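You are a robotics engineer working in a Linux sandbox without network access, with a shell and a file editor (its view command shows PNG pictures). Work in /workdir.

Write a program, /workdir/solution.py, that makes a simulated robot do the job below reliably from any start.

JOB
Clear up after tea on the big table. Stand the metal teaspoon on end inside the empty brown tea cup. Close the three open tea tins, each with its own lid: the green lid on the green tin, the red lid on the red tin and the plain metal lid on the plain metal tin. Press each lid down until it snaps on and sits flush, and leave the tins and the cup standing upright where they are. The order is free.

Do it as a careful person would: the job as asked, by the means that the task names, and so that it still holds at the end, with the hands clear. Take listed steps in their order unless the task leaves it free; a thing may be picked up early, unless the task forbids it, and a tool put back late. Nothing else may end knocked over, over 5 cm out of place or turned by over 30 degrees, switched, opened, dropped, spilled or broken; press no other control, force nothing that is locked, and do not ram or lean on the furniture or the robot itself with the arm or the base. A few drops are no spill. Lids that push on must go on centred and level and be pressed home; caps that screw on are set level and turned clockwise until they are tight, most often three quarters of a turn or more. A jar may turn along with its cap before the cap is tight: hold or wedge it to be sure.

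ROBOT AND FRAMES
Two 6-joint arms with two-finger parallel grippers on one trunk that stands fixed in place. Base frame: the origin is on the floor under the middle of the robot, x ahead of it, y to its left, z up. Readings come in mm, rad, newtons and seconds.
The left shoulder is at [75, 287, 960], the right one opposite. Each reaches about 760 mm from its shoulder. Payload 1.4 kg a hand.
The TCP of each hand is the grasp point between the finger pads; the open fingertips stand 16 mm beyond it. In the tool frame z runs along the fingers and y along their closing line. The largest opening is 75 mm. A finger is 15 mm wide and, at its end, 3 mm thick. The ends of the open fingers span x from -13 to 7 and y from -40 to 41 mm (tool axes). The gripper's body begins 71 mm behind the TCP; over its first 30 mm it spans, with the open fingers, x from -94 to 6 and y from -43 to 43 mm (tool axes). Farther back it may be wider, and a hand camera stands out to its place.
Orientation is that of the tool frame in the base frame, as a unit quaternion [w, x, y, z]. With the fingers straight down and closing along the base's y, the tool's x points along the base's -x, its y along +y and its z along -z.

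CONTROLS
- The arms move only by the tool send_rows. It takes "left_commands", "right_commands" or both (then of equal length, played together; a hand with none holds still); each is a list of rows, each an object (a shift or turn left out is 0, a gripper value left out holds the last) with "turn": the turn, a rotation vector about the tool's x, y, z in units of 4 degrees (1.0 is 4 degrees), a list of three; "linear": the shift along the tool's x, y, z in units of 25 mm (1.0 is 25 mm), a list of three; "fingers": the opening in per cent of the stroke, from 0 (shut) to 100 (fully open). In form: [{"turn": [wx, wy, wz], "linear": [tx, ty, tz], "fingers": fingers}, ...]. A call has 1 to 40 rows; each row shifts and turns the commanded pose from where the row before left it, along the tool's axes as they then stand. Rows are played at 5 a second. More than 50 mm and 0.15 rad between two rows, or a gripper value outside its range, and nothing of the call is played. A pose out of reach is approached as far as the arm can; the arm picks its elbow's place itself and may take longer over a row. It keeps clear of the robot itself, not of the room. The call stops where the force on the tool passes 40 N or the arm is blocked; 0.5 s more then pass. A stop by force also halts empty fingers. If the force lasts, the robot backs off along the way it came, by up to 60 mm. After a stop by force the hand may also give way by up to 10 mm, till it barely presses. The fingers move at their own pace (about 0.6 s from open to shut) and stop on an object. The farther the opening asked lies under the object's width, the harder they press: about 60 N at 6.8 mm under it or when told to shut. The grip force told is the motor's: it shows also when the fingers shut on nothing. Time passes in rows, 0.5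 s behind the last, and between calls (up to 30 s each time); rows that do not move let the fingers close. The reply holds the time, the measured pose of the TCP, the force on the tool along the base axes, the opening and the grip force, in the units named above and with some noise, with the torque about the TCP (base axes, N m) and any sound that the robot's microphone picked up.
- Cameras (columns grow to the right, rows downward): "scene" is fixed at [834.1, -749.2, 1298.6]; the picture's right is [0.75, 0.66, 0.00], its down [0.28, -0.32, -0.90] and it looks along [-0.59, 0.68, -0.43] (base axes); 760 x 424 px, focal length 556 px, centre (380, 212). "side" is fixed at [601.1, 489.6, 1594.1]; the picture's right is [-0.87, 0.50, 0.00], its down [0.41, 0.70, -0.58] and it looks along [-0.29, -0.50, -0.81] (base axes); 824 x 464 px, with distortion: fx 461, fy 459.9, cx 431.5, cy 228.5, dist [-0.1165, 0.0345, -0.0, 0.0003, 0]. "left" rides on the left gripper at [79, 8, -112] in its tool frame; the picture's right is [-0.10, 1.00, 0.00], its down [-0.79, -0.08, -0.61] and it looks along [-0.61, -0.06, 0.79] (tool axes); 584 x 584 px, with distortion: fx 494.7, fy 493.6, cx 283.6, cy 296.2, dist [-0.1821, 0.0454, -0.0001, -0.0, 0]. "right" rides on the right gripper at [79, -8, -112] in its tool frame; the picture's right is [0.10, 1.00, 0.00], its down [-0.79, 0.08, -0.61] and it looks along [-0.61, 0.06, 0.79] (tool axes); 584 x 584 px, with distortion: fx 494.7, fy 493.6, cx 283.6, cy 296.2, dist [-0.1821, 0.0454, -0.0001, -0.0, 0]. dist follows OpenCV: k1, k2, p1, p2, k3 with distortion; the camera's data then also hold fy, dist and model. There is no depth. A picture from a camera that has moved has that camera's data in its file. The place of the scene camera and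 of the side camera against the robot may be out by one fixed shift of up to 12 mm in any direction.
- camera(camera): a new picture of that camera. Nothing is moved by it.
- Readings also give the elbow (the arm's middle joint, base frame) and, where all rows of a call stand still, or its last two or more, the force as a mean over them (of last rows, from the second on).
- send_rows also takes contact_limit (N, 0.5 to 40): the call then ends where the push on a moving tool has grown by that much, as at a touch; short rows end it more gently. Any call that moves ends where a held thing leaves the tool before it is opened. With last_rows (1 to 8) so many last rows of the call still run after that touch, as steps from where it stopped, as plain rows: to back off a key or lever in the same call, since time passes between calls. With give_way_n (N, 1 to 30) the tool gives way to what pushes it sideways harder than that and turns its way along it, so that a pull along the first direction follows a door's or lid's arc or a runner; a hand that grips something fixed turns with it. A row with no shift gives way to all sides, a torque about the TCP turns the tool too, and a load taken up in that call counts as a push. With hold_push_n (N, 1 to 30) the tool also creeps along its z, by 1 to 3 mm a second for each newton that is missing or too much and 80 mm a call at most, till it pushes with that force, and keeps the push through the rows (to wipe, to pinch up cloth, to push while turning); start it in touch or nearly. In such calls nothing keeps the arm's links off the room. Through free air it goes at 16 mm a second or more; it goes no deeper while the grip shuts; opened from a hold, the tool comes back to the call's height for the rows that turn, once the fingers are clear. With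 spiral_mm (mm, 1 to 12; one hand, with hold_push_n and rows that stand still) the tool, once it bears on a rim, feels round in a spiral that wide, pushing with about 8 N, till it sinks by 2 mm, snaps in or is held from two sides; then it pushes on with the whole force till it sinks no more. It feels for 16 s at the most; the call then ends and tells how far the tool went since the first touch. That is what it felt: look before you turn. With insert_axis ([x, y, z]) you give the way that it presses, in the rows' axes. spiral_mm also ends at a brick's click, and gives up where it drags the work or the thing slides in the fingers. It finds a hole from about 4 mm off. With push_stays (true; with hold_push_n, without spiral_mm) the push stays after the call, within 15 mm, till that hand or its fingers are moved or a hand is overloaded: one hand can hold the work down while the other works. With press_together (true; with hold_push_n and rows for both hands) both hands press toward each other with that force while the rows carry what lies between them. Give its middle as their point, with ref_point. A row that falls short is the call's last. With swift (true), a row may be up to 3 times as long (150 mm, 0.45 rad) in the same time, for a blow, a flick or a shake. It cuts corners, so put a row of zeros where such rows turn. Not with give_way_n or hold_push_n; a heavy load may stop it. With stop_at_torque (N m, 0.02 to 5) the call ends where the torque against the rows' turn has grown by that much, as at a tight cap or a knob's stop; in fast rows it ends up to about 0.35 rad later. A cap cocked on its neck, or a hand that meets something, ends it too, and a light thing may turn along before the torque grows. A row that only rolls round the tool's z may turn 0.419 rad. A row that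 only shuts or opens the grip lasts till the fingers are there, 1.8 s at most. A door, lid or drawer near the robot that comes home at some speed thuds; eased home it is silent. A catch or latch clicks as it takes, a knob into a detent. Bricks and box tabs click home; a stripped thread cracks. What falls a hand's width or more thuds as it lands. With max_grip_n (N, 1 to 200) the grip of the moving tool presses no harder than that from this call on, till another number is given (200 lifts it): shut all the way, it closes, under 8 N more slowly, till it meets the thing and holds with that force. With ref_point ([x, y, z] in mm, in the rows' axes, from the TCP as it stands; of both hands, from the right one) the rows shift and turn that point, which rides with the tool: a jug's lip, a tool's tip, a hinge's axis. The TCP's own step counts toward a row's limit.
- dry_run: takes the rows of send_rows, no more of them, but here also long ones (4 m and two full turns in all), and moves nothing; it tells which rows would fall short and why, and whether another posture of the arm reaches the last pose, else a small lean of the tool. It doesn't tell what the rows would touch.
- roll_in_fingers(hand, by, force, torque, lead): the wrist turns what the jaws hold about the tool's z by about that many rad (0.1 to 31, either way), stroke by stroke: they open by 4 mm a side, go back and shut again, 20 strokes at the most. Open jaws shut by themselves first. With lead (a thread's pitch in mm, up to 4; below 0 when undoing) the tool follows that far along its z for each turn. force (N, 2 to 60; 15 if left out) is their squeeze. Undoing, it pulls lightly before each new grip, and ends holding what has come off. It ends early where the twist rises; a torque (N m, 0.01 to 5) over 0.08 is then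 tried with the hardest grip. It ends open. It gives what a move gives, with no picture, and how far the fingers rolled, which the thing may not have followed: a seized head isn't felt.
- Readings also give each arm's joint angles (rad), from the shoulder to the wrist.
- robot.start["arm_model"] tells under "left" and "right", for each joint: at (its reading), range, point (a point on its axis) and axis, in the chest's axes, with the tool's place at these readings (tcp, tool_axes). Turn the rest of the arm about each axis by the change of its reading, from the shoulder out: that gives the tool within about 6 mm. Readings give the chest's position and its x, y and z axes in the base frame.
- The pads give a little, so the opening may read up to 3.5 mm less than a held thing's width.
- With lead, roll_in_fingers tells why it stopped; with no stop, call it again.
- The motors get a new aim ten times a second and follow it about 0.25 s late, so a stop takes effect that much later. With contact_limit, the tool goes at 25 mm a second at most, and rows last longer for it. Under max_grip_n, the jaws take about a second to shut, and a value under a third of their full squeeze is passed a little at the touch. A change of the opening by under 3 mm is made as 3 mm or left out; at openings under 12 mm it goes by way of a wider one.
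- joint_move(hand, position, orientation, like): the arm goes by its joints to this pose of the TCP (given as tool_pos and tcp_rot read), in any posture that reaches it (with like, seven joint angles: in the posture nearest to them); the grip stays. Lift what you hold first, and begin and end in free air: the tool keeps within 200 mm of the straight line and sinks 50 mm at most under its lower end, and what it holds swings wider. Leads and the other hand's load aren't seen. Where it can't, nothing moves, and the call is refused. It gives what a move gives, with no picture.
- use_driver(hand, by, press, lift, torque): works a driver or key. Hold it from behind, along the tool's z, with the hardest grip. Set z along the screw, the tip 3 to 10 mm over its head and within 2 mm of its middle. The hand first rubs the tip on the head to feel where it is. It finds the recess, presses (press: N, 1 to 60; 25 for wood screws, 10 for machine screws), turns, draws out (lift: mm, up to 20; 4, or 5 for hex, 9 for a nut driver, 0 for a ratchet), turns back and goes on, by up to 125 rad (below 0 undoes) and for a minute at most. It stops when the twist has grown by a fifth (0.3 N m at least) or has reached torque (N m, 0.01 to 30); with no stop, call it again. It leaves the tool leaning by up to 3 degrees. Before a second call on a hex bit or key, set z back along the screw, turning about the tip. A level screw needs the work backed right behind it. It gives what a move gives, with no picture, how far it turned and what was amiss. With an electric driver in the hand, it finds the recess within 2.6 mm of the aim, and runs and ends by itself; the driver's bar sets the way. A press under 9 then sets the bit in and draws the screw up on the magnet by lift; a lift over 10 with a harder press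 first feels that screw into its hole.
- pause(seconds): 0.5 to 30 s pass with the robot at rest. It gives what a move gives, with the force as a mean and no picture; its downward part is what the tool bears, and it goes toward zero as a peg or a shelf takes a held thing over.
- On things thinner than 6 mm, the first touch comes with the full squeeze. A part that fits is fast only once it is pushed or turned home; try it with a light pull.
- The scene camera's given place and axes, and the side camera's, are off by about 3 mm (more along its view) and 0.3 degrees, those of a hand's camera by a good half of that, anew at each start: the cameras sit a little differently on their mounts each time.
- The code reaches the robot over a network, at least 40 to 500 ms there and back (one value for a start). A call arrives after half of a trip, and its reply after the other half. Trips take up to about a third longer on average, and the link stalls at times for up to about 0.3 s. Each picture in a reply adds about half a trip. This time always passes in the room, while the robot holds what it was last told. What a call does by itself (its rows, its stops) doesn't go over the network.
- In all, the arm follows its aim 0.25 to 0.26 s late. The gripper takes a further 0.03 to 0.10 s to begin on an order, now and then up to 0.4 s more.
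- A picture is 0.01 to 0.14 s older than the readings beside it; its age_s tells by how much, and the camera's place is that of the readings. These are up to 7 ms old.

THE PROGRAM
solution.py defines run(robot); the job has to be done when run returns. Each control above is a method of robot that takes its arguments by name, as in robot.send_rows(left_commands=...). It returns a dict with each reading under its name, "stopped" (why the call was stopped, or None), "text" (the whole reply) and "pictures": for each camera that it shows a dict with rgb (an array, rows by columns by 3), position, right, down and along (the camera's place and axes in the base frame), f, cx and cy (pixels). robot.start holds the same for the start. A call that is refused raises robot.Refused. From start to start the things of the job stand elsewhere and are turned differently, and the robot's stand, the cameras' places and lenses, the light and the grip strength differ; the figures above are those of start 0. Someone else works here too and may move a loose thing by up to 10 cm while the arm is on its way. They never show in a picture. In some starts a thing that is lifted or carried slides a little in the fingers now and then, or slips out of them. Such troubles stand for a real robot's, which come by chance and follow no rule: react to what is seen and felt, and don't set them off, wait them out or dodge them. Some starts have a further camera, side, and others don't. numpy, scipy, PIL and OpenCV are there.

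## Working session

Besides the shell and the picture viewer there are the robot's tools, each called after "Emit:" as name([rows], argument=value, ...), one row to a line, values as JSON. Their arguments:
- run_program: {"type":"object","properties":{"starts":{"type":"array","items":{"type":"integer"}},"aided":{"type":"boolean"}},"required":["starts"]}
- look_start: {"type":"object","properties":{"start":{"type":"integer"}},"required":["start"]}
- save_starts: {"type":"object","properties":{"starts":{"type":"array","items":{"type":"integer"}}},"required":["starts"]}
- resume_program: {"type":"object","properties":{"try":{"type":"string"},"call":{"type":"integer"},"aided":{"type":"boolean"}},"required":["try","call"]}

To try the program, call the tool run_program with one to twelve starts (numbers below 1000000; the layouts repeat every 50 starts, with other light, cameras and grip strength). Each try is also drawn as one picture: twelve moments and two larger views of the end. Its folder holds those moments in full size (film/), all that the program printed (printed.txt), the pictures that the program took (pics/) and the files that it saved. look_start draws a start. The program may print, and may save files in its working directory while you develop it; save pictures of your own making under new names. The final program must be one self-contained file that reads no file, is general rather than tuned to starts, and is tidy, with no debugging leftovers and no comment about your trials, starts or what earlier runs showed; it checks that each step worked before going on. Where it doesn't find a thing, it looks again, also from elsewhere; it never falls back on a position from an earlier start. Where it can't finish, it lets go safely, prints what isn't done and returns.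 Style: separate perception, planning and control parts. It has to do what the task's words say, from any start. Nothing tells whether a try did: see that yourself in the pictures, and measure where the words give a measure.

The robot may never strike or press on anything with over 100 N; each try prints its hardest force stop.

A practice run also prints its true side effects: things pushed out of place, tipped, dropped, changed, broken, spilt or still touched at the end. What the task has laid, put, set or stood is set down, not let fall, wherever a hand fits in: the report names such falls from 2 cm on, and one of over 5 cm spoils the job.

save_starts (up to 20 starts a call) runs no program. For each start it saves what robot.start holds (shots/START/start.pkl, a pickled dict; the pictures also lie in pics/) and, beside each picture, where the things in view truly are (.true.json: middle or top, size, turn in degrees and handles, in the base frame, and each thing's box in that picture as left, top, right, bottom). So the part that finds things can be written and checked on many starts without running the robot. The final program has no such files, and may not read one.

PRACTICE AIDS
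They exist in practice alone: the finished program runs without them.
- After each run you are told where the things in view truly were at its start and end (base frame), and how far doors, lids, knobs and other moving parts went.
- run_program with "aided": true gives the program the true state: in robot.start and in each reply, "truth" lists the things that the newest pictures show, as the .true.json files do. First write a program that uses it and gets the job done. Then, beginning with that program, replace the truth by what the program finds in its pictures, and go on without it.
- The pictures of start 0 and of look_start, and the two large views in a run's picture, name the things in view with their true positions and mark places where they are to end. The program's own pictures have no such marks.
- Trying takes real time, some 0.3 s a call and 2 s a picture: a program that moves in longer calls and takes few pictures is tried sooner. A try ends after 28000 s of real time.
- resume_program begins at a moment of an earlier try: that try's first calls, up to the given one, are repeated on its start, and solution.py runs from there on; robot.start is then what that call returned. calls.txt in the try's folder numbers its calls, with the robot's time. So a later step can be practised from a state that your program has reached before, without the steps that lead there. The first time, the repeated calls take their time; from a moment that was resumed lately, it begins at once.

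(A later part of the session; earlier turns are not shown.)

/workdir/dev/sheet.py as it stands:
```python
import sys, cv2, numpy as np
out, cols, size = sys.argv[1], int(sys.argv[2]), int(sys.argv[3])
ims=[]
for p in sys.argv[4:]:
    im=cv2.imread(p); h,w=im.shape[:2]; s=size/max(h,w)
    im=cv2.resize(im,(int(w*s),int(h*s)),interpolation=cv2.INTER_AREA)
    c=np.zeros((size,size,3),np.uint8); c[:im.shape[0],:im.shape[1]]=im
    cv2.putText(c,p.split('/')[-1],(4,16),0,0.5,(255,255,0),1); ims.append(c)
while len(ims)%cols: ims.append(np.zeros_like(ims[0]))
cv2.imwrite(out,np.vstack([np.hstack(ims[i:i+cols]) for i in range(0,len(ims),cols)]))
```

View /tmp/s1.png

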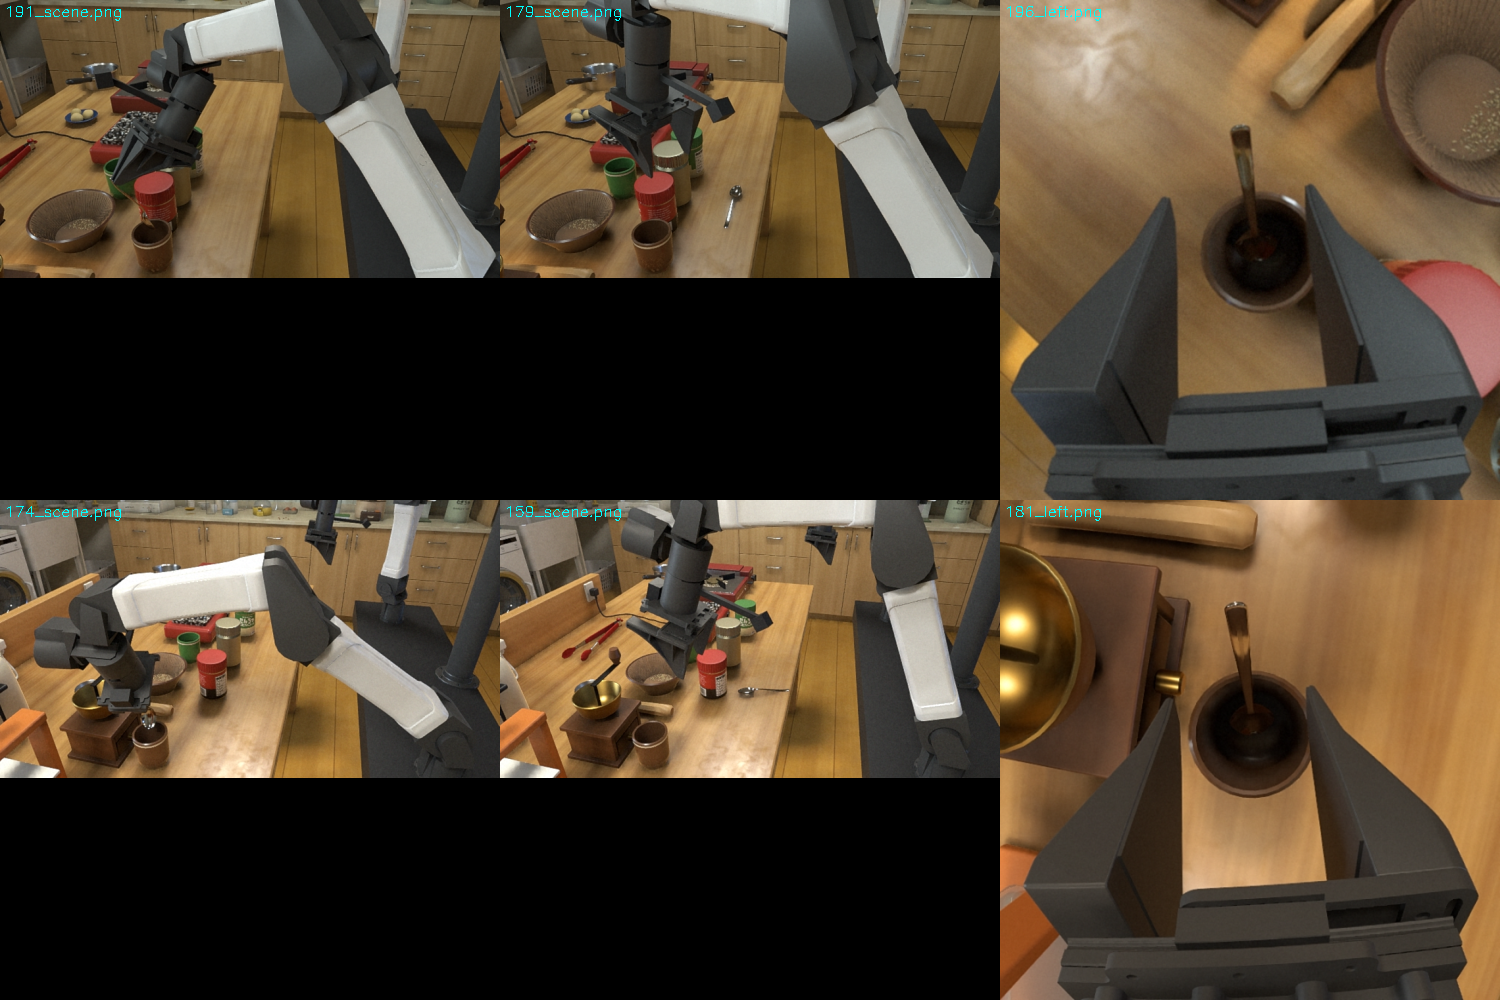

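```bash
cd /workdir && python dev/sheet.py /tmp/s1.png 3 500 runs/056_start823/pics/146_left.png runs/056_start823/pics/150_right.png runs/056_start823/pics/154_right.png runs/056_start823/pics/176_left.png runs/056_start823/pics/178_left.png runs/056_start823/film/10_311s.png; ls runs | sed 's/.*start//' | sort -n | uniq | tr '\n' ' '
```

```text
0 1 2 3 4 5 6 7 8 9 10 11 12 13 14 15 16 17 18 19 20 21 22 23 24 25 26 27 28 29 30 31 32 33 34 35 36 37 38 39 40 41 42 43 44 45 46 47 48 49 50 51 52 53 54 55 56 58 59 60 61 62 63 64 65 66 67 71 72 79 80 83 84 85 87 89 99 103 117 121 126 135 146 185 202 207 212 219 221 230 233 235 241 244 249 260 285 296 305 308 311 316 323 324 327 334 335 338 401 404 412 413 418 419 425 428 435 440 446 503 504 511 522 529 530 534 540 547 548 601 605 606 607 608 609 610 614 615 616 617 620 702 712 713 718 719 721 723 724 725 726 727 819 823 826 828 831 832 833 836 837 838 839 842 
```

Emit:
run_program(starts=[900,901,904,911,922,929,935,941,943,944,945,949], aided=false)

```text
start 900: the program ran to its end; ended at 690 s after 377 calls; force stops 0; side effects: teaspoon on the floor; picture: runs/057_start900/film.png
truly, at the start (base frame, mm): tea caddy middle [542.0, -261.0, 794.0], turned -133.0 degrees; tea caddy middle [521.0, 68.0, 794.0], turned 67.0 degrees; tea tin middle [540.0, -119.0, 805.0], turned -172.0 degrees; teaspoon middle [438.0, -45.0, 747.0], turned 91.0 degrees; brown tea cup middle [484.0, 301.0, 779.0], turned -99.0 degrees; tea caddy lid middle [400.0, 90.0, 754.0], turned 90.0 degrees; tea tin lid middle [390.0, -170.0, 754.0], turned 90.0 degrees; tea caddy lid middle [400.0, -290.0, 754.0], turned 90.0 degrees
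truly, at the end (base frame, mm): tea caddy middle [540.0, -262.0, 794.0], turned -130.0 degrees; tea caddy middle [516.0, 69.0, 794.0], turned 66.0 degrees; tea tin middle [538.0, -120.0, 805.0], turned -173.0 degrees; teaspoon middle [372.0, -25.0, 8.0], turned -90.0 degrees; brown tea cup middle [484.0, 301.0, 779.0], turned -99.0 degrees; tea caddy lid middle [540.0, -262.0, 839.0], turned 90.0 degrees; kitchen timer middle [450.0, 785.0, 915.0], turned -180.0 degrees; kitchen timer start key middle [416.0, 809.0, 930.0], slid to -0.0 (shut 0.0, open 3.0); takoyaki griddle switch middle [611.0, -390.0, 770.0], turned to -0.0 degrees (shut 0.0, open 20.0); kitchen timer seconds key middle [450.0, 809.0, 930.0], slid to -0.0 (shut 0.0, open 3.0); pickle press screw middle [680.0, 521.0, 980.0], turned to 0.0 degrees (shut 0.0, open 2160.0); pickle press spindle middle [680.0, 530.0, 947.0], slid to 0.0 (shut 0.0, open 121.0); kitchen timer minute key middle [484.0, 809.0, 930.0], slid to -0.0 (shut 0.0, open 3.0); pickle press plate middle [680.0, 530.0, 875.0], slid to -0.0 (shut 0.0, open 25.0)
truly, parts that move: takoyaki griddle switch turns from 0 (shut) to 20 (open) degrees: -0 at the start, -0 to -0 on the way, -0 at the end; coffee mill crank turns from 0 (shut) to 360 (open) degrees: -0 at the start, -0 to -0 on the way, -0 at the end; coffee mill drawer slides from 0 (shut) to 70 (open) mm: -0 at the start, -0 to -0 on the way, -0 at the end; pickle press screw turns from 0 (shut) to 2160 (open) degrees: 0 at the start, 0 to 0 on the way, 0 at the end; pickle press spindle slides from 0 (shut) to 121 (open) mm: 0 at the start, 0 to 0 on the way, 0 at the end; pickle press plate slides from 0 (shut) to 25 (open) mm: -0 at the start, -0 to -0 on the way,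 -0 at the end; kitchen timer start key slides from 0 (shut) to 3 (open) mm: -0 at the start, -0 to -0 on the way, -0 at the end; kitchen timer seconds key slides from 0 (shut) to 3 (open) mm: -0 at the start, -0 to -0 on the way, -0 at the end
spoon: stopped in row 7 (left hand): the held thing left the tool; the commanded pose is now the measured one
spoon: not found: spoon
spoon: not found: spoon
spoon: not found: spoon
not done: spoon

start 901: the program ran to its end; ended at 335 s after 177 calls; force stops 0; side effects: none; picture: runs/057_start901/film.png
truly, at the start (base frame, mm): tea caddy middle [538.0, -208.0, 794.0], turned 59.0 degrees; tea caddy middle [540.0, 76.0, 794.0], turned 109.0 degrees; tea tin middle [539.0, -68.0, 805.0], turned 118.0 degrees; teaspoon middle [381.0, 53.0, 747.0], turned -177.0 degrees; brown tea cup middle [543.0, 284.0, 779.0], turned -105.0 degrees; tea caddy lid middle [400.0, 140.0, 754.0], turned 90.0 degrees; tea caddy lid middle [400.0, -240.0, 754.0], turned 90.0 degrees; tea tin lid middle [390.0, -120.0, 754.0], turned 90.0 degrees; coffee mill crank middle [690.0, 253.0, 907.0], turned to -0.0 degrees (shut 0.0, open 360.0); takoyaki griddle switch middle [611.0, -340.0, 770.0], turned to -0.0 degrees (shut 0.0, open 20.0)
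truly, at the end (base frame, mm): tea caddy middle [534.0, -206.0, 794.0], turned 50.0 degrees; tea caddy middle [537.0, 80.0, 794.0], turned 97.0 degrees; tea tin middle [537.0, -70.0, 805.0], turned 118.0 degrees; teaspoon middle [547.0, 311.0, 812.0], turned -102.0 degrees; brown tea cup middle [543.0, 284.0, 779.0], turned -105.0 degrees; tea caddy lid middle [534.0, -206.0, 839.0], turned 90.0 degrees; kitchen timer middle [450.0, 835.0, 915.0], turned -180.0 degrees; pickle press screw middle [680.0, 571.0, 980.0], turned to 0.0 degrees (shut 0.0, open 2160.0); kitchen timer start key middle [416.0, 859.0, 930.0], slid to -0.0 (shut 0.0, open 3.0); pickle press spindle middle [680.0, 580.0, 947.0], slid to 0.0 (shut 0.0, open 121.0)
truly, parts that move: coffee mill crank turns from 0 (shut) to 360 (open) degrees: -0 at the start, -0 to -0 on the way, -0 at the end; takoyaki griddle switch turns from 0 (shut) to 20 (open) degrees: -0 at the start, -0 to -0 on the way, -0 at the end; coffee mill drawer slides from 0 (shut) to 70 (open) mm: -0 at the start, -0 to -0 on the way, -0 at the end; pickle press screw turns from 0 (shut) to 2160 (open) degrees: 0 at the start, 0 to 0 on the way, 0 at the end; pickle press spindle slides from 0 (shut) to 121 (open) mm: 0 at the start, 0 to 0 on the way, 0 at the end; pickle press plate slides from 0 (shut) to 25 (open) mm: -0 at the start, -0 to -0 on the way, -0 at the end; kitchen timer start key slides from 0 (shut) to 3 (open) mm: -0 at the start, -0 to -0 on the way, -0 at the end
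all done

start 904: the program ran to its end; ended at 398 s after 197 calls; force stops 0; side effects: none; picture: runs/057_start904/film.png
truly, at the start (base frame, mm): tea caddy middle [534.0, -262.0, 794.0], turned -162.0 degrees; tea caddy middle [518.0, 164.0, 794.0], turned -4.0 degrees; tea tin middle [537.0, -131.0, 805.0], turned -157.0 degrees; teaspoon middle [486.0, -49.0, 747.0], turned -6.0 degrees; brown tea cup middle [526.0, 316.0, 779.0], turned -161.0 degrees; tea caddy lid middle [400.0, 140.0, 754.0], turned 90.0 degrees; tea tin lid middle [390.0, -120.0, 754.0], turned 90.0 degrees; tea caddy lid middle [400.0, -240.0, 754.0], turned 90.0 degrees
truly, at the end (base frame, mm): tea caddy middle [531.0, -262.0, 794.0], turned -159.0 degrees; tea caddy middle [514.0, 166.0, 794.0], turned -8.0 degrees; tea tin middle [536.0, -132.0, 805.0], turned -157.0 degrees; teaspoon middle [538.0, 296.0, 809.0], turned 114.0 degrees; brown tea cup middle [526.0, 316.0, 779.0], turned -161.0 degrees; tea caddy lid middle [531.0, -262.0, 839.0], turned 84.0 degrees; tea caddy lid middle [514.0, 166.0, 839.0], turned 93.0 degrees; takoyaki griddle switch middle [611.0, -340.0, 770.0], turned to -0.0 degrees (shut 0.0, open 20.0); tea tin lid middle [536.0, -132.0, 861.0], turned 77.0 degrees; kitchen timer middle [450.0, 835.0, 915.0], turned -180.0 degrees; pickle press screw middle [680.0, 571.0, 980.0], turned to 0.0 degrees (shut 0.0, open 2160.0)
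truly, parts that move: coffee mill crank turns from 0 (shut) to 360 (open) degrees: -0 at the start, -0 to -0 on the way, -0 at the end; coffee mill drawer slides from 0 (shut) to 70 (open) mm: -0 at the start, -0 to -0 on the way, -0 at the end; pickle press screw turns from 0 (shut) to 2160 (open) degrees: 0 at the start, 0 to 0 on the way, 0 at the end; pickle press spindle slides from 0 (shut) to 121 (open) mm: 0 at the start, 0 to 0 on the way, 0 at the end; pickle press plate slides from 0 (shut) to 25 (open) mm: -0 at the start, -0 to -0 on the way, -0 at the end; kitchen timer start key slides from 0 (shut) to 3 (open) mm: -0 at the start, -0 to -0 on the way, -0 at the end; takoyaki griddle switch turns from 0 (shut) to 20 (open) degrees: -0 at the start, -0 to -0 on the way, -0 at the end; portable gas stove cartridge lever slides from 0 (shut) to 30 (open) mm: 0 at the start, 0 to 0 on the way, 0 at the end
spoon: stopped in row 5 (left hand): the held thing left the tool; the commanded pose is now the measured one
all done

start 911: the program ran to its end; ended at 314 s after 164 calls; force stops 0; side effects: none; picture: runs/057_start911/film.png
truly, at the start (base frame, mm): tea caddy middle [574.0, -349.0, 794.0], turned -127.0 degrees; tea caddy middle [579.0, 68.0, 794.0], turned -9.0 degrees; tea tin middle [557.0, -116.0, 805.0], turned -11.0 degrees; teaspoon middle [468.0, -30.0, 747.0], turned 179.0 degrees; brown tea cup middle [556.0, 189.0, 779.0], turned 86.0 degrees; tea caddy lid middle [450.0, 90.0, 754.0], turned 90.0 degrees; tea caddy lid middle [450.0, -290.0, 754.0], turned 90.0 degrees; tea tin lid middle [440.0, -170.0, 754.0], turned 90.0 degrees
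truly, at the end (base frame, mm): tea caddy middle [570.0, -348.0, 794.0], turned -127.0 degrees; tea caddy middle [576.0, 71.0, 794.0], turned -17.0 degrees; tea tin middle [553.0, -116.0, 805.0], turned -11.0 degrees; teaspoon middle [560.0, 168.0, 807.0], turned 105.0 degrees; brown tea cup middle [556.0, 189.0, 779.0], turned 86.0 degrees; tea caddy lid middle [570.0, -348.0, 839.0], turned 88.0 degrees
truly, parts that move: coffee mill crank turns from 0 (shut) to 360 (open) degrees: -0 at the start, -0 to -0 on the way, -0 at the end; coffee mill drawer slides from 0 (shut) to 70 (open) mm: -0 at the start, -0 to -0 on the way, -0 at the end; pickle press spindle slides from 0 (shut) to 121 (open) mm: 0 at the start, 0 to 0 on the way, 0 at the end; pickle press plate slides from 0 (shut) to 25 (open) mm: -0 at the start, -0 to -0 on the way, -0 at the end; takoyaki griddle switch turns from 0 (shut) to 20 (open) degrees: -0 at the start, -0 to -0 on the way, -0 at the end; portable gas stove cartridge lever slides from 0 (shut) to 30 (open) mm: 0 at the start, 0 to 0 on the way, 0 at the end; toaster browning dial turns from 0 (shut) to 250 (open) degrees: 100 at the start, 100 to 100 on the way, 100 at the end
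all done

start 922: the program ran to its end; ended at 510 s after 248 calls; force stops 0; side effects: none; picture: runs/057_start922/film.png
truly, at the start (base frame, mm): tea caddy middle [497.0, -267.0, 794.0], turned -65.0 degrees; tea caddy middle [443.0, 114.0, 794.0], turned 172.0 degrees; tea tin middle [456.0, -33.0, 805.0], turned 123.0 degrees; teaspoon middle [333.0, 18.0, 747.0], turned 119.0 degrees; brown tea cup middle [477.0, 270.0, 779.0], turned 45.0 degrees; tea caddy lid middle [350.0, 140.0, 754.0], turned 90.0 degrees; tea tin lid middle [340.0, -120.0, 754.0], turned 90.0 degrees; tea caddy lid middle [350.0, -240.0, 754.0], turned 90.0 degrees; takoyaki griddle switch middle [561.0, -340.0, 770.0], turned to -0.0 degrees (shut 0.0, open 20.0); coffee mill crank middle [640.0, 253.0, 907.0], turned to -0.0 degrees (shut 0.0, open 360.0); green tea cup middle [600.0, -60.0, 779.0], turned 90.0 degrees; sesame mortar middle [630.0, 90.0, 772.0], turned 90.0 degrees
truly, at the end (base frame, mm): tea caddy middle [496.0, -267.0, 794.0], turned -66.0 degrees; tea caddy middle [439.0, 119.0, 794.0], turned 159.0 degrees; tea tin middle [455.0, -35.0, 805.0], turned 123.0 degrees; teaspoon middle [483.0, 288.0, 805.0], turned -124.0 degrees; brown tea cup middle [477.0, 270.0, 779.0], turned 45.0 degrees; tea caddy lid middle [496.0, -267.0, 839.0], turned 59.0 degrees; pickle press screw middle [630.0, 571.0, 980.0], turned to 0.0 degrees (shut 0.0, open 2160.0); takoyaki griddle switch middle [561.0, -340.0, 770.0], turned to -0.0 degrees (shut 0.0, open 20.0); pickle press spindle middle [630.0, 580.0, 947.0], slid to 0.0 (shut 0.0, open 121.0); tea caddy lid middle [439.0, 119.0, 839.0], turned 101.0 degrees; pickle press plate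 middle [630.0, 580.0, 875.0], slid to -0.0 (shut 0.0, open 25.0); kitchen timer middle [400.0, 835.0, 915.0], turned -180.0 degrees; kitchen timer start key middle [366.0, 859.0, 930.0], slid to -0.0 (shut 0.0, open 3.0); coffee mill crank middle [640.0, 253.0, 907.0], turned to -0.0 degrees (shut 0.0, open 360.0); portable gas stove cartridge lever middle [556.0, -683.0, 785.0], slid to 0.0 (shut 0.0, open 30.0); pickle press middle [630.0, 580.0, 848.0], turned -90.0 degrees
truly, parts that move: takoyaki griddle switch turns from 0 (shut) to 20 (open) degrees: -0 at the start, -0 to -0 on the way, -0 at the end; coffee mill crank turns from 0 (shut) to 360 (open) degrees: -0 at the start, -0 to -0 on the way, -0 at the end; coffee mill drawer slides from 0 (shut) to 70 (open) mm: -0 at the start, -0 to -0 on the way, -0 at the end; pickle press screw turns from 0 (shut) to 2160 (open) degrees: 0 at the start, 0 to 0 on the way, 0 at the end; pickle press spindle slides from 0 (shut) to 121 (open) mm: 0 at the start, 0 to 0 on the way, 0 at the end; pickle press plate slides from 0 (shut) to 25 (open) mm: -0 at the start, -0 to -0 on the way, -0 at the end; kitchen timer start key slides from 0 (shut) to 3 (open) mm: -0 at the start, -0 to -0 on the way, -0 at the end; kitchen timer seconds key slides from 0 (shut) to 3 (open) mm: -0 at the start, -0 to -0 on the way, -0 at the end
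spoon: stopped in row 5 (right hand): the held thing left the tool; the commanded pose is now the measured one
spoon: stopped in row 6 (left hand): the held thing left the tool; the commanded pose is now the measured one
all done

start 929: the program ran to its end; ended at 315 s after 184 calls; force stops 0; side effects: none; picture: runs/057_start929/film.png
truly, at the start (base frame, mm): tea caddy middle [536.0, -314.0, 794.0], turned -9.0 degrees; tea caddy middle [531.0, 75.0, 794.0], turned -64.0 degrees; tea tin middle [503.0, -128.0, 805.0], turned -52.0 degrees; teaspoon middle [439.0, -18.0, 747.0], turned -164.0 degrees; brown tea cup middle [457.0, 223.0, 779.0], turned -138.0 degrees; tea caddy lid middle [400.0, 90.0, 754.0], turned 90.0 degrees; tea caddy lid middle [400.0, -290.0, 754.0], turned 90.0 degrees; tea tin lid middle [390.0, -170.0, 754.0], turned 90.0 degrees
truly, at the end (base frame, mm): tea caddy middle [533.0, -313.0, 794.0], turned -19.0 degrees; tea caddy middle [527.0, 75.0, 794.0], turned -65.0 degrees; tea tin middle [500.0, -130.0, 805.0], turned -52.0 degrees; teaspoon middle [466.0, 241.0, 806.0], turned -112.0 degrees; brown tea cup middle [457.0, 223.0, 779.0], turned -138.0 degrees; tea caddy lid middle [533.0, -313.0, 839.0], turned 85.0 degrees; kitchen timer middle [450.0, 785.0, 915.0], turned -180.0 degrees; kitchen timer start key middle [416.0, 809.0, 930.0], slid to -0.0 (shut 0.0, open 3.0); tea tin lid middle [500.0, -130.0, 861.0], turned 90.0 degrees; kitchen timer seconds key middle [450.0, 809.0, 930.0], slid to -0.0 (shut 0.0, open 3.0); takoyaki griddle switch middle [611.0, -390.0, 770.0], turned to -0.0 degrees (shut 0.0, open 20.0); kitchen timer minute key middle [484.0, 809.0, 930.0], slid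 to -0.0 (shut 0.0, open 3.0); pickle press screw middle [680.0, 521.0, 980.0], turned to 0.0 degrees (shut 0.0, open 2160.0); pickle press spindle middle [680.0, 530.0, 947.0], slid to 0.0 (shut 0.0, open 121.0)
truly, parts that move: takoyaki griddle switch turns from 0 (shut) to 20 (open) degrees: -0 at the start, -0 to -0 on the way, -0 at the end; coffee mill crank turns from 0 (shut) to 360 (open) degrees: -0 at the start, -0 to -0 on the way, -0 at the end; coffee mill drawer slides from 0 (shut) to 70 (open) mm: -0 at the start, -0 to -0 on the way, -0 at the end; pickle press screw turns from 0 (shut) to 2160 (open) degrees: 0 at the start, 0 to 0 on the way, 0 at the end; pickle press spindle slides from 0 (shut) to 121 (open) mm: 0 at the start, 0 to 0 on the way, 0 at the end; pickle press plate slides from 0 (shut) to 25 (open) mm: -0 at the start, -0 to -0 on the way, -0 at the end; kitchen timer start key slides from 0 (shut) to 3 (open) mm: -0 at the start, -0 to -0 on the way, -0 at the end; kitchen timer seconds key slides from 0 (shut) to 3 (open) mm: -0 at the start, -0 to -0 on the way, -0 at the end
all done

start 935: the program ran to its end; ended at 278 s after 156 calls; force stops 0; side effects: none; picture: runs/057_start935/film.png
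truly, at the start (base frame, mm): tea caddy middle [349.0, -173.0, 794.0], turned -69.0 degrees; tea caddy middle [537.0, 37.0, 794.0], turned 49.0 degrees; tea tin middle [441.0, -121.0, 805.0], turned 135.0 degrees; teaspoon middle [388.0, 66.0, 747.0], turned -22.0 degrees; brown tea cup middle [574.0, 266.0, 779.0], turned -112.0 degrees; tea caddy lid middle [255.0, -99.0, 754.0], turned 45.0 degrees; tea tin lid middle [332.0, -7.0, 754.0], turned 45.0 degrees; takoyaki griddle switch middle [333.0, -319.0, 770.0], turned to -0.0 degrees (shut 0.0, open 20.0); takoyaki griddle middle [445.0, -332.0, 775.0], turned -135.0 degrees; green tea cup middle [559.0, -149.0, 779.0], turned 45.0 degrees; tea caddy lid middle [523.0, 170.0, 754.0], turned 45.0 degrees
truly, at the end (base frame, mm): tea caddy middle [348.0, -170.0, 794.0], turned -71.0 degrees; tea caddy middle [534.0, 42.0, 794.0], turned 50.0 degrees; tea tin middle [439.0, -120.0, 805.0], turned 135.0 degrees; teaspoon middle [577.0, 243.0, 808.0], turned 106.0 degrees; brown tea cup middle [574.0, 266.0, 779.0], turned -112.0 degrees; portable gas stove middle [219.0, -629.0, 785.0], turned -135.0 degrees; takoyaki griddle switch middle [333.0, -319.0, 770.0], turned to -0.0 degrees (shut 0.0, open 20.0); portable gas stove cartridge lever middle [87.0, -558.0, 785.0], slid to 0.0 (shut 0.0, open 30.0); takoyaki griddle middle [445.0, -332.0, 775.0], turned -135.0 degrees; tea caddy lid middle [348.0, -170.0, 839.0], turned 57.0 degrees; portable gas stove cartridge cover middle [141.0, -741.0, 821.0], turned to -0.0 degrees (shut 0.0, open 100.0); gas cartridge middle [153.0, -725.0, 785.0], turned -135.0 degrees; octopus dumpling middle [505.0, -597.0, 759.0], turned 94.0 degrees; octopus dumpling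 middle [542.0, -593.0, 762.0], turned 44.0 degrees; dumpling dish middle [523.0, -608.0, 751.0], turned 45.0 degrees; octopus dumpling middle [532.0, -631.0, 761.0], turned 140.0 degrees
truly, parts that move: takoyaki griddle switch turns from 0 (shut) to 20 (open) degrees: -0 at the start, -0 to -0 on the way, -0 at the end; portable gas stove cartridge lever slides from 0 (shut) to 30 (open) mm: 0 at the start, 0 to 0 on the way, 0 at the end; portable gas stove cartridge cover turns from 0 (shut) to 100 (open) degrees: -0 at the start, -0 to -0 on the way, -0 at the end; coffee mill crank turns from 0 (shut) to 360 (open) degrees: -0 at the start, -0 to -0 on the way, -0 at the end; coffee mill drawer slides from 0 (shut) to 70 (open) mm: -0 at the start, -0 to -0 on the way, -0 at the end
all done

start 941: the program ran to its end; ended at 324 s after 179 calls; force stops 0; side effects: none; picture: runs/057_start941/film.png
truly, at the start (base frame, mm): tea caddy middle [595.0, -314.0, 794.0], turned 168.0 degrees; tea caddy middle [564.0, 58.0, 794.0], turned 73.0 degrees; tea tin middle [587.0, -82.0, 805.0], turned 53.0 degrees; teaspoon middle [409.0, -32.0, 747.0], turned 116.0 degrees; brown tea cup middle [471.0, 261.0, 779.0], turned 155.0 degrees; tea caddy lid middle [450.0, 90.0, 754.0], turned 90.0 degrees; tea caddy lid middle [450.0, -290.0, 754.0], turned 90.0 degrees; tea tin lid middle [440.0, -170.0, 754.0], turned 90.0 degrees
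truly, at the end (base frame, mm): tea caddy middle [593.0, -313.0, 794.0], turned 161.0 degrees; tea caddy middle [558.0, 62.0, 794.0], turned 69.0 degrees; tea tin middle [584.0, -82.0, 805.0], turned 54.0 degrees; teaspoon middle [476.0, 283.0, 807.0], turned -103.0 degrees; brown tea cup middle [471.0, 261.0, 779.0], turned 155.0 degrees; tea caddy lid middle [593.0, -313.0, 839.0], turned 86.0 degrees; kitchen timer start key middle [466.0, 809.0, 930.0], slid to -0.0 (shut 0.0, open 3.0); kitchen timer middle [500.0, 785.0, 915.0], turned -180.0 degrees; kitchen timer seconds key middle [500.0, 809.0, 930.0], slid to -0.0 (shut 0.0, open 3.0)
truly, parts that move: coffee mill crank turns from 0 (shut) to 360 (open) degrees: -0 at the start, -0 to -0 on the way, -0 at the end; coffee mill drawer slides from 0 (shut) to 70 (open) mm: -0 at the start, -0 to -0 on the way, -0 at the end; pickle press screw turns from 0 (shut) to 2160 (open) degrees: 0 at the start, 0 to 0 on the way, 0 at the end; pickle press plate slides from 0 (shut) to 25 (open) mm: -0 at the start, -0 to -0 on the way, -0 at the end; kitchen timer start key slides from 0 (shut) to 3 (open) mm: -0 at the start, -0 to -0 on the way, -0 at the end; kitchen timer seconds key slides from 0 (shut) to 3 (open) mm: -0 at the start, -0 to -0 on the way, -0 at the end; takoyaki griddle switch turns from 0 (shut) to 20 (open) degrees: -0 at the start, -0 to -0 on the way, -0 at the end; portable gas stove cartridge lever slides from 0 (shut) to 30 (open) mm: 0 at the start, 0 to 0 on the way, 0 at the end
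all done

start 943: the program ran to its end; ended at 388 s after 181 calls; force stops 0; side effects: none; picture: runs/057_start943/film.png
truly, at the start (base frame, mm): tea caddy middle [453.0, -282.0, 794.0], turned -2.0 degrees; tea caddy middle [473.0, 63.0, 794.0], turned 112.0 degrees; tea tin middle [502.0, -128.0, 805.0], turned 174.0 degrees; teaspoon middle [338.0, -52.0, 747.0], turned -165.0 degrees; brown tea cup middle [453.0, 316.0, 779.0], turned 130.0 degrees; tea caddy lid middle [350.0, 90.0, 754.0], turned 90.0 degrees; tea caddy lid middle [350.0, -290.0, 754.0], turned 90.0 degrees; tea tin lid middle [340.0, -170.0, 754.0], turned 90.0 degrees; coffee mill crank middle [640.0, 203.0, 907.0], turned to -0.0 degrees (shut 0.0, open 360.0); takoyaki griddle switch middle [561.0, -390.0, 770.0], turned to -0.0 degrees (shut 0.0, open 20.0); sesame mortar middle [630.0, 40.0, 772.0], turned 90.0 degrees; pestle middle [630.0, 146.0, 753.0], turned 91.0 degrees; green tea cup middle [600.0, -110.0, 779.0], turned 90.0 degrees
truly, at the end (base frame, mm): tea caddy middle [450.0, -282.0, 794.0], turned 0.0 degrees; tea caddy middle [469.0, 66.0, 794.0], turned 112.0 degrees; tea tin middle [500.0, -129.0, 805.0], turned 173.0 degrees; teaspoon middle [467.0, 305.0, 804.0], turned 146.0 degrees; brown tea cup middle [453.0, 316.0, 779.0], turned 130.0 degrees; tea caddy lid middle [450.0, -282.0, 839.0], turned 80.0 degrees; kitchen timer middle [400.0, 785.0, 915.0], turned -180.0 degrees; takoyaki griddle switch middle [561.0, -390.0, 770.0], turned to -0.0 degrees (shut 0.0, open 20.0); pickle press screw middle [630.0, 521.0, 980.0], turned to 0.0 degrees (shut 0.0, open 2160.0); kitchen timer start key middle [366.0, 809.0,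 930.0], slid to -0.0 (shut 0.0, open 3.0); pickle press plate middle [630.0, 530.0, 875.0], slid to -0.0 (shut 0.0, open 25.0); tea tin lid middle [500.0, -129.0, 861.0], turned 86.0 degrees; pickle press middle [630.0, 530.0, 848.0], turned -90.0 degrees
truly, parts that move: coffee mill crank turns from 0 (shut) to 360 (open) degrees: -0 at the start, -0 to -0 on the way, -0 at the end; takoyaki griddle switch turns from 0 (shut) to 20 (open) degrees: -0 at the start, -0 to -0 on the way, -0 at the end; coffee mill drawer slides from 0 (shut) to 70 (open) mm: -0 at the start, -0 to -0 on the way, -0 at the end; pickle press screw turns from 0 (shut) to 2160 (open) degrees: 0 at the start, 0 to 0 on the way, 0 at the end; pickle press plate slides from 0 (shut) to 25 (open) mm: -0 at the start, -0 to -0 on the way, -0 at the end; pickle press spindle slides from 0 (shut) to 121 (open) mm: 0 at the start, 0 to 0 on the way, 0 at the end; kitchen timer start key slides from 0 (shut) to 3 (open) mm: -0 at the start, -0 to -0 on the way, -0 at the end; kitchen timer seconds key slides from 0 (shut) to 3 (open) mm: -0 at the start, -0 to -0 on the way, -0 at the end
all done

start 944: the program ran to its end; ended at 427 s after 193 calls; force stops 0; side effects: none; picture: runs/057_start944/film.png
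truly, at the start (base frame, mm): tea caddy middle [516.0, -324.0, 794.0], turned -123.0 degrees; tea caddy middle [505.0, 73.0, 794.0], turned -125.0 degrees; tea tin middle [494.0, -116.0, 805.0], turned 66.0 degrees; teaspoon middle [367.0, -51.0, 747.0], turned -108.0 degrees; brown tea cup middle [485.0, 185.0, 779.0], turned -16.0 degrees; tea caddy lid middle [400.0, 90.0, 754.0], turned 90.0 degrees; tea tin lid middle [390.0, -170.0, 754.0], turned 90.0 degrees; tea caddy lid middle [400.0, -290.0, 754.0], turned 90.0 degrees
truly, at the end (base frame, mm): tea caddy middle [514.0, -324.0, 794.0], turned -122.0 degrees; tea caddy middle [498.0, 78.0, 794.0], turned -128.0 degrees; tea tin middle [493.0, -116.0, 805.0], turned 66.0 degrees; teaspoon middle [485.0, 166.0, 807.0], turned 123.0 degrees; brown tea cup middle [485.0, 185.0, 779.0], turned -16.0 degrees; tea caddy lid middle [514.0, -324.0, 839.0], turned 87.0 degrees; kitchen timer middle [450.0, 785.0, 915.0], turned -180.0 degrees; kitchen timer start key middle [416.0, 809.0, 930.0], slid to -0.0 (shut 0.0, open 3.0); kitchen timer seconds key middle [450.0, 809.0, 930.0], slid to -0.0 (shut 0.0, open 3.0); takoyaki griddle switch middle [611.0, -390.0, 770.0], turned to -0.0 degrees (shut 0.0, open 20.0); tea tin lid middle [493.0, -116.0, 861.0], turned 97.0 degrees; pickle press screw middle [680.0, 521.0, 980.0], turned to 0.0 degrees (shut 0.0, open 2160.0); kitchen timer minute key middle [484.0, 809.0, 930.0], slid to -0.0 (shut 0.0, open 3.0); pickle press spindle middle [680.0, 530.0, 947.0], slid to 0.0 (shut 0.0, open 121.0); pickle press plate middle [680.0, 530.0, 875.0], slid to -0.0 (shut 0.0, open 25.0)
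truly, parts that move: takoyaki griddle switch turns from 0 (shut) to 20 (open) degrees: -0 at the start, -0 to -0 on the way, -0 at the end; coffee mill crank turns from 0 (shut) to 360 (open) degrees: -0 at the start, -0 to -0 on the way, -0 at the end; coffee mill drawer slides from 0 (shut) to 70 (open) mm: -0 at the start, -0 to -0 on the way, -0 at the end; pickle press screw turns from 0 (shut) to 2160 (open) degrees: 0 at the start, 0 to 0 on the way, 0 at the end; pickle press spindle slides from 0 (shut) to 121 (open) mm: 0 at the start, 0 to 0 on the way, 0 at the end; pickle press plate slides from 0 (shut) to 25 (open) mm: -0 at the start, -0 to -0 on the way, -0 at the end; kitchen timer start key slides from 0 (shut) to 3 (open) mm: -0 at the start, -0 to -0 on the way, -0 at the end; kitchen timer seconds key slides from 0 (shut) to 3 (open) mm: -0 at the start, -0 to -0 on the way, -0 at the end
spoon: stopped in row 5 (left hand): the held thing left the tool; the commanded pose is now the measured one
all done

start 945: the program ran to its end; ended at 269 s after 151 calls; force stops 0; side effects: none; picture: runs/057_start945/film.png
truly, at the start (base frame, mm): tea caddy middle [451.0, -182.0, 794.0], turned -62.0 degrees; tea caddy middle [453.0, 105.0, 794.0], turned 29.0 degrees; tea tin middle [491.0, -42.0, 805.0], turned 9.0 degrees; teaspoon middle [322.0, 18.0, 747.0], turned -109.0 degrees; brown tea cup middle [522.0, 285.0, 779.0], turned 96.0 degrees; tea caddy lid middle [350.0, 140.0, 754.0], turned 90.0 degrees; tea caddy lid middle [350.0, -240.0, 754.0], turned 90.0 degrees; coffee mill crank middle [640.0, 253.0, 907.0], turned to -0.0 degrees (shut 0.0, open 360.0); tea tin lid middle [340.0, -120.0, 754.0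], turned 90.0 degrees; pestle middle [630.0, 196.0, 753.0], turned 91.0 degrees; sesame mortar middle [630.0, 90.0, 772.0], turned 90.0 degrees; takoyaki griddle switch middle [561.0, -340.0, 770.0], turned to -0.0 degrees (shut 0.0, open 20.0); portable gas stove cartridge lever middle [556.0, -683.0, 785.0], slid to 0.0 (shut 0.0, open 30.0); green tea cup middle [600.0, -60.0, 779.0], turned 90.0 degrees; coffee mill middle [640.0, 310.0, 808.0], turned -90.0 degrees; coffee mill drawer middle [630.0, 310.0, 765.0], slid to -0.0 (shut 0.0, open 70.0)
truly, at the end (base frame, mm): tea caddy middle [448.0, -181.0, 794.0], turned -66.0 degrees; tea caddy middle [448.0, 110.0, 794.0], turned 12.0 degrees; tea tin middle [490.0, -41.0, 805.0], turned 9.0 degrees; teaspoon middle [536.0, 309.0, 812.0], turned -118.0 degrees; brown tea cup middle [522.0, 285.0, 779.0], turned 96.0 degrees; tea caddy lid middle [448.0, -181.0, 839.0], turned 68.0 degrees; pickle press screw middle [630.0, 571.0, 980.0], turned to 0.0 degrees (shut 0.0, open 2160.0); takoyaki griddle switch middle [561.0, -340.0, 770.0], turned to -0.0 degrees (shut 0.0, open 20.0); pickle press spindle middle [630.0, 580.0, 947.0], slid to 0.0 (shut 0.0, open 121.0); tea caddy lid middle [448.0, 110.0, 839.0], turned 105.0 degrees; pickle press plate middle [630.0, 580.0, 875.0], slid to -0.0 (shut 0.0, open 25.0); portable gas stove cartridge lever middle [556.0, -683.0, 785.0], slid to 0.0 (shut 0.0, open 30.0); coffee mill crank middle [640.0, 253.0, 907.0], turned to -0.0 degrees (shut 0.0, open 360.0); pickle press middle [630.0, 580.0, 848.0], turned -90.0 degrees
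truly, parts that move: coffee mill crank turns from 0 (shut) to 360 (open) degrees: -0 at the start, -0 to -0 on the way, -0 at the end; takoyaki griddle switch turns from 0 (shut) to 20 (open) degrees: -0 at the start, -0 to -0 on the way, -0 at the end; portable gas stove cartridge lever slides from 0 (shut) to 30 (open) mm: 0 at the start, 0 to 0 on the way, 0 at the end; coffee mill drawer slides from 0 (shut) to 70 (open) mm: -0 at the start, -0 to -0 on the way, -0 at the end; pickle press screw turns from 0 (shut) to 2160 (open) degrees: 0 at the start, 0 to 0 on the way, 0 at the end; pickle press spindle slides from 0 (shut) to 121 (open) mm: 0 at the start, 0 to 0 on the way, 0 at the end; pickle press plate slides from 0 (shut) to 25 (open) mm: -0 at the start, -0 to -0 on the way, -0 at the end; portable gas stove gas pointer turns from 0 (shut) to 60 (open) degrees: -0 at the start, -0 to -0 on the way, -0 at the end
all done

start 949: the program ran to its end; ended at 273 s after 159 calls; force stops 0; side effects: none; picture: runs/057_start949/film.png
truly, at the start (base frame, mm): tea caddy middle [530.0, -272.0, 794.0], turned 178.0 degrees; tea caddy middle [497.0, 30.0, 794.0], turned -66.0 degrees; tea tin middle [541.0, -167.0, 805.0], turned 161.0 degrees; teaspoon middle [394.0, -43.0, 747.0], turned -89.0 degrees; brown tea cup middle [380.0, 208.0, 779.0], turned 52.0 degrees; tea caddy lid middle [400.0, 90.0, 754.0], turned 90.0 degrees; tea tin lid middle [390.0, -170.0, 754.0], turned 90.0 degrees; tea caddy lid middle [400.0, -290.0, 754.0], turned 90.0 degrees
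truly, at the end (base frame, mm): tea caddy middle [526.0, -272.0, 794.0], turned 179.0 degrees; tea caddy middle [493.0, 34.0, 794.0], turned -71.0 degrees; tea tin middle [540.0, -167.0, 805.0], turned 161.0 degrees; teaspoon middle [374.0, 185.0, 809.0], turned 71.0 degrees; brown tea cup middle [380.0, 208.0, 779.0], turned 52.0 degrees; tea caddy lid middle [526.0, -272.0, 839.0], turned 91.0 degrees; kitchen timer middle [450.0, 785.0, 915.0], turned -180.0 degrees; kitchen timer start key middle [416.0, 809.0, 930.0], slid to -0.0 (shut 0.0, open 3.0); kitchen timer seconds key middle [450.0, 809.0, 930.0], slid to -0.0 (shut 0.0, open 3.0); tea tin lid middle [540.0, -167.0, 861.0], turned 54.0 degrees; takoyaki griddle switch middle [611.0, -390.0, 770.0], turned to -0.0 degrees (shut 0.0, open 20.0); kitchen timer minute key middle [484.0, 809.0, 930.0], slid to -0.0 (shut 0.0, open 3.0); pickle press screw middle [680.0, 521.0, 980.0], turned to 0.0 degrees (shut 0.0, open 2160.0); pickle press spindle middle [680.0, 530.0, 947.0], slid to 0.0 (shut 0.0, open 121.0)
truly, parts that move: takoyaki griddle switch turns from 0 (shut) to 20 (open) degrees: -0 at the start, -0 to -0 on the way, -0 at the end; coffee mill crank turns from 0 (shut) to 360 (open) degrees: -0 at the start, -0 to -0 on the way, -0 at the end; coffee mill drawer slides from 0 (shut) to 70 (open) mm: -0 at the start, -0 to -0 on the way, -0 at the end; pickle press screw turns from 0 (shut) to 2160 (open) degrees: 0 at the start, 0 to 0 on the way, 0 at the end; pickle press spindle slides from 0 (shut) to 121 (open) mm: 0 at the start, 0 to 0 on the way, 0 at the end; pickle press plate slides from 0 (shut) to 25 (open) mm: -0 at the start, -0 to -0 on the way, -0 at the end; kitchen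 timer start key slides from 0 (shut) to 3 (open) mm: -0 at the start, -0 to -0 on the way, -0 at the end; kitchen timer seconds key slides from 0 (shut) to 3 (open) mm: -0 at the start, -0 to -0 on the way, -0 at the end
all done
```

View /tmp/s1.png

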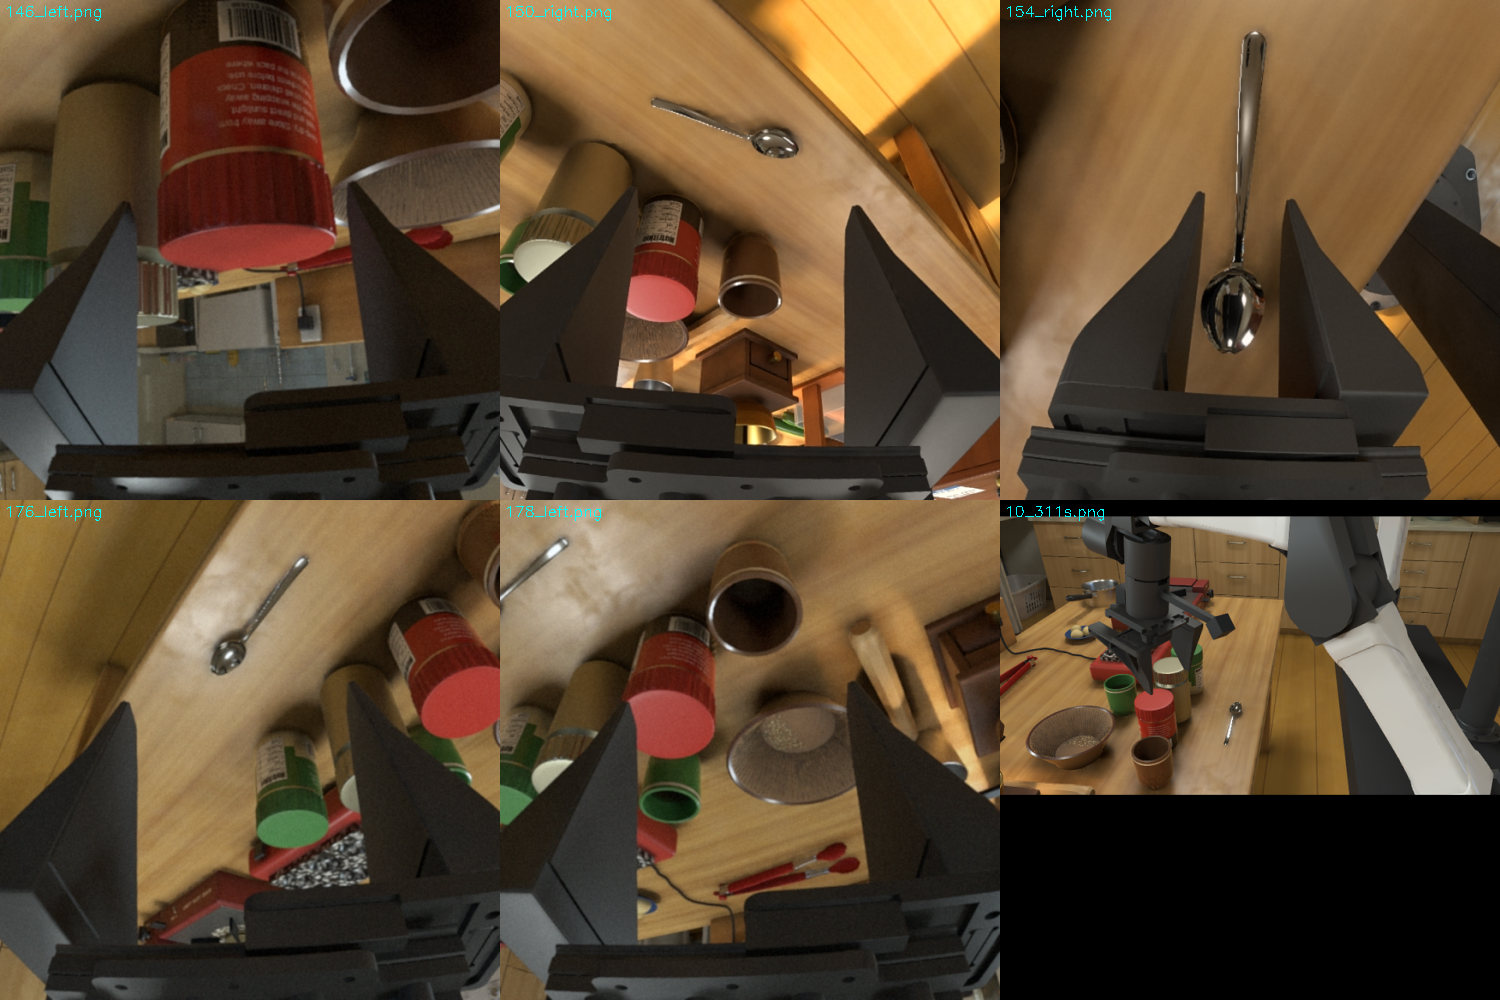

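View /workdir/runs/057_start900/film.png

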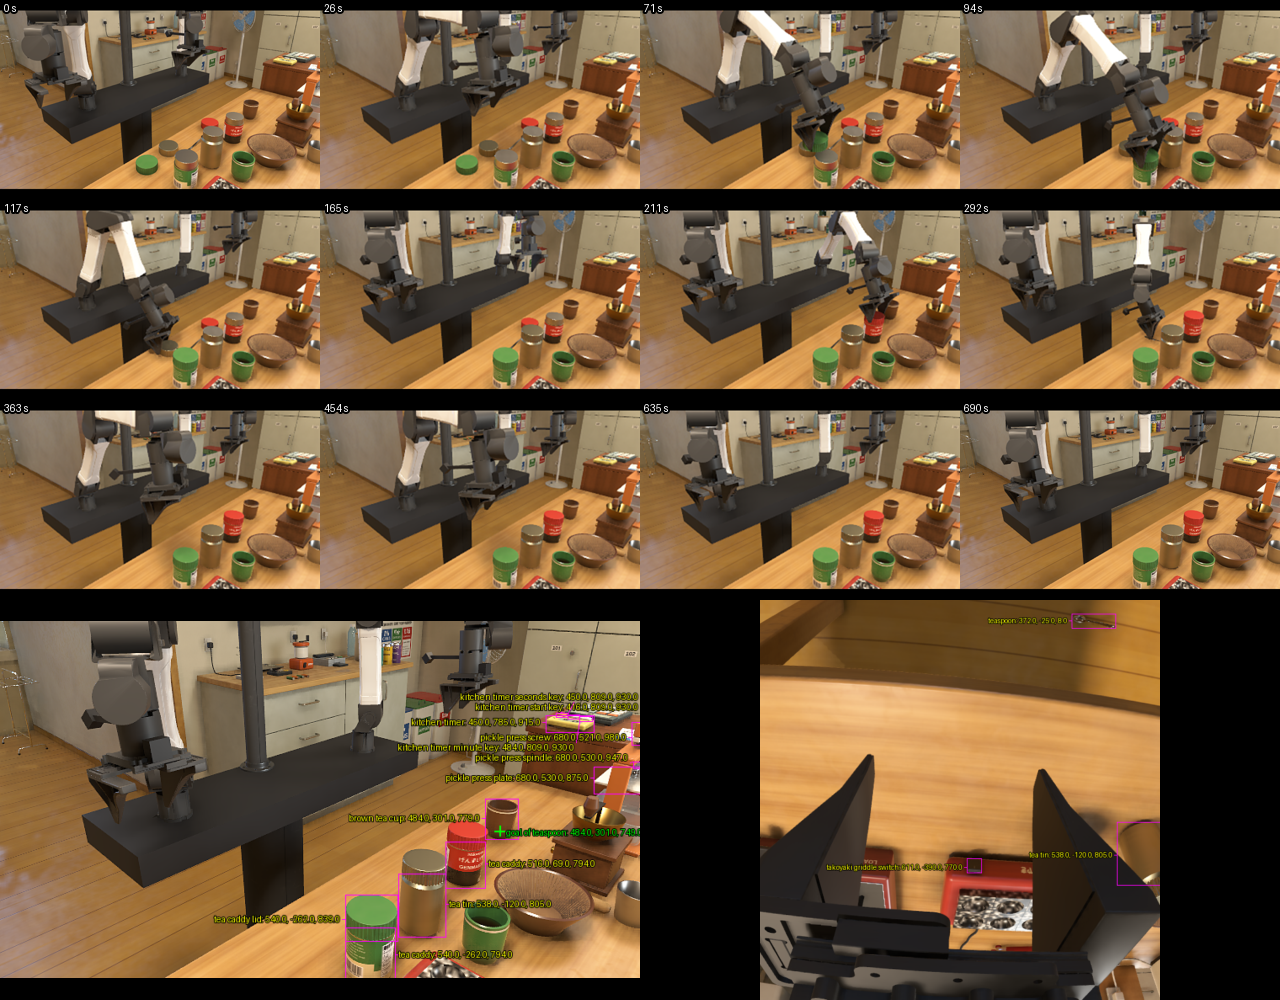

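```bash
cd /workdir; ls dev dev/src; wc -l dev/src/*; cat dev/build.sh; grep -n -i "left the tool" runs/057_start900/calls.txt | cut -c1-400; sed -n 1,3p runs/057_start900/calls.txt | cut -c1-300
```

```text
dev:
b1.py
b2.py
b3.py
b4.py
ba.py
ba2.py
base0.py
build.sh
cupcal.pkl
cups.py
cupset.pkl
e1.py
e2.py
e3.py
e4.py
e5.py
e6.py
e7.py
ends.py
ends12.py
err.pkl
err.py
err2.py
exlib.py
final_v26.py
final_v27.py
final_v28.py
final_v29.py
final_v30.py
final_v31.py
final_v32.py
fit0.py
geo.py
kin.py
lib.py
logs.py
mkexp.py
moved.py
p.npy
peek.py
pics.py
pull.py
rec.py
replay.py
res440.py
sh.py
sheet.py
skew.py
src
src_v1
src_v14
src_v23
src_v25
src_v25b
src_v26
src_v27
src_v28
src_v29
src_v29b
src_v30
src_v31
state.py
sum.py
t1.py
t10.py
t11.py
t12.py
t13.py
t14.py
t2.py
t20.py
t21.py
t22.py
t23.py
t24.py
t25.py
t26.py
t27.py
t28.py
t29.py
t3.py
t30.py
t31.py
t32.py
t33.py
t34.py
t4.py
t40.py
t41.py
t42.py
t43.py
t44.py
t45.py
t46.py
t47.py
t48.py
t49.py
t5.py
t50.py
t51.py
t52.py
t53.py
t54.py
t55.py
t56.py
t57.py
t6.py
t60.py
t61.py
t62.py
t63.py
t64.py
t65.py
t66.py
t67.py
t68.py
t69.py
t7.py
t70.py
t71.py
t72.py
t73.py
t74.py
t75.py
t76.py
t77.py
t78.py
t79.py
t8.py
t80.py
t81.py
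t9.py
t90.py
t91.py
t92.py
t93.py
t94.py
t95.py
t96.py
t97.py
t98.py
t99.py
tight.pkl
tr.py
truth.py
unused.py
weak.py
x1.py
x2.py
x3.py
x4.py
x5.py
x6.py
x7.py
x8.py

dev/src:
00_head.py
10_arm.py
20_view.py
22_fit.py
24_find.py
26_scene.py
30_plan.py
40_control.py
50_job.py
  111 dev/src/00_head.py
  139 dev/src/10_arm.py
   89 dev/src/20_view.py
  167 dev/src/22_fit.py
  184 dev/src/24_find.py
  170 dev/src/26_scene.py
  347 dev/src/30_plan.py
  121 dev/src/40_control.py
  566 dev/src/50_job.py
 1894 total
#!/bin/bash
cd /workdir
if [ "$1" = final ]; then cat dev/src/*.py | grep -v '#D$' > solution.py; else cat dev/src/*.py dev/rec.py > solution.py; fi
python -c "import ast;ast.parse(open('/workdir/solution.py').read())" && wc -l solution.py
1 0.8 s joint_move
2 1.6 s joint_move
3 3.0 s send_rows
```

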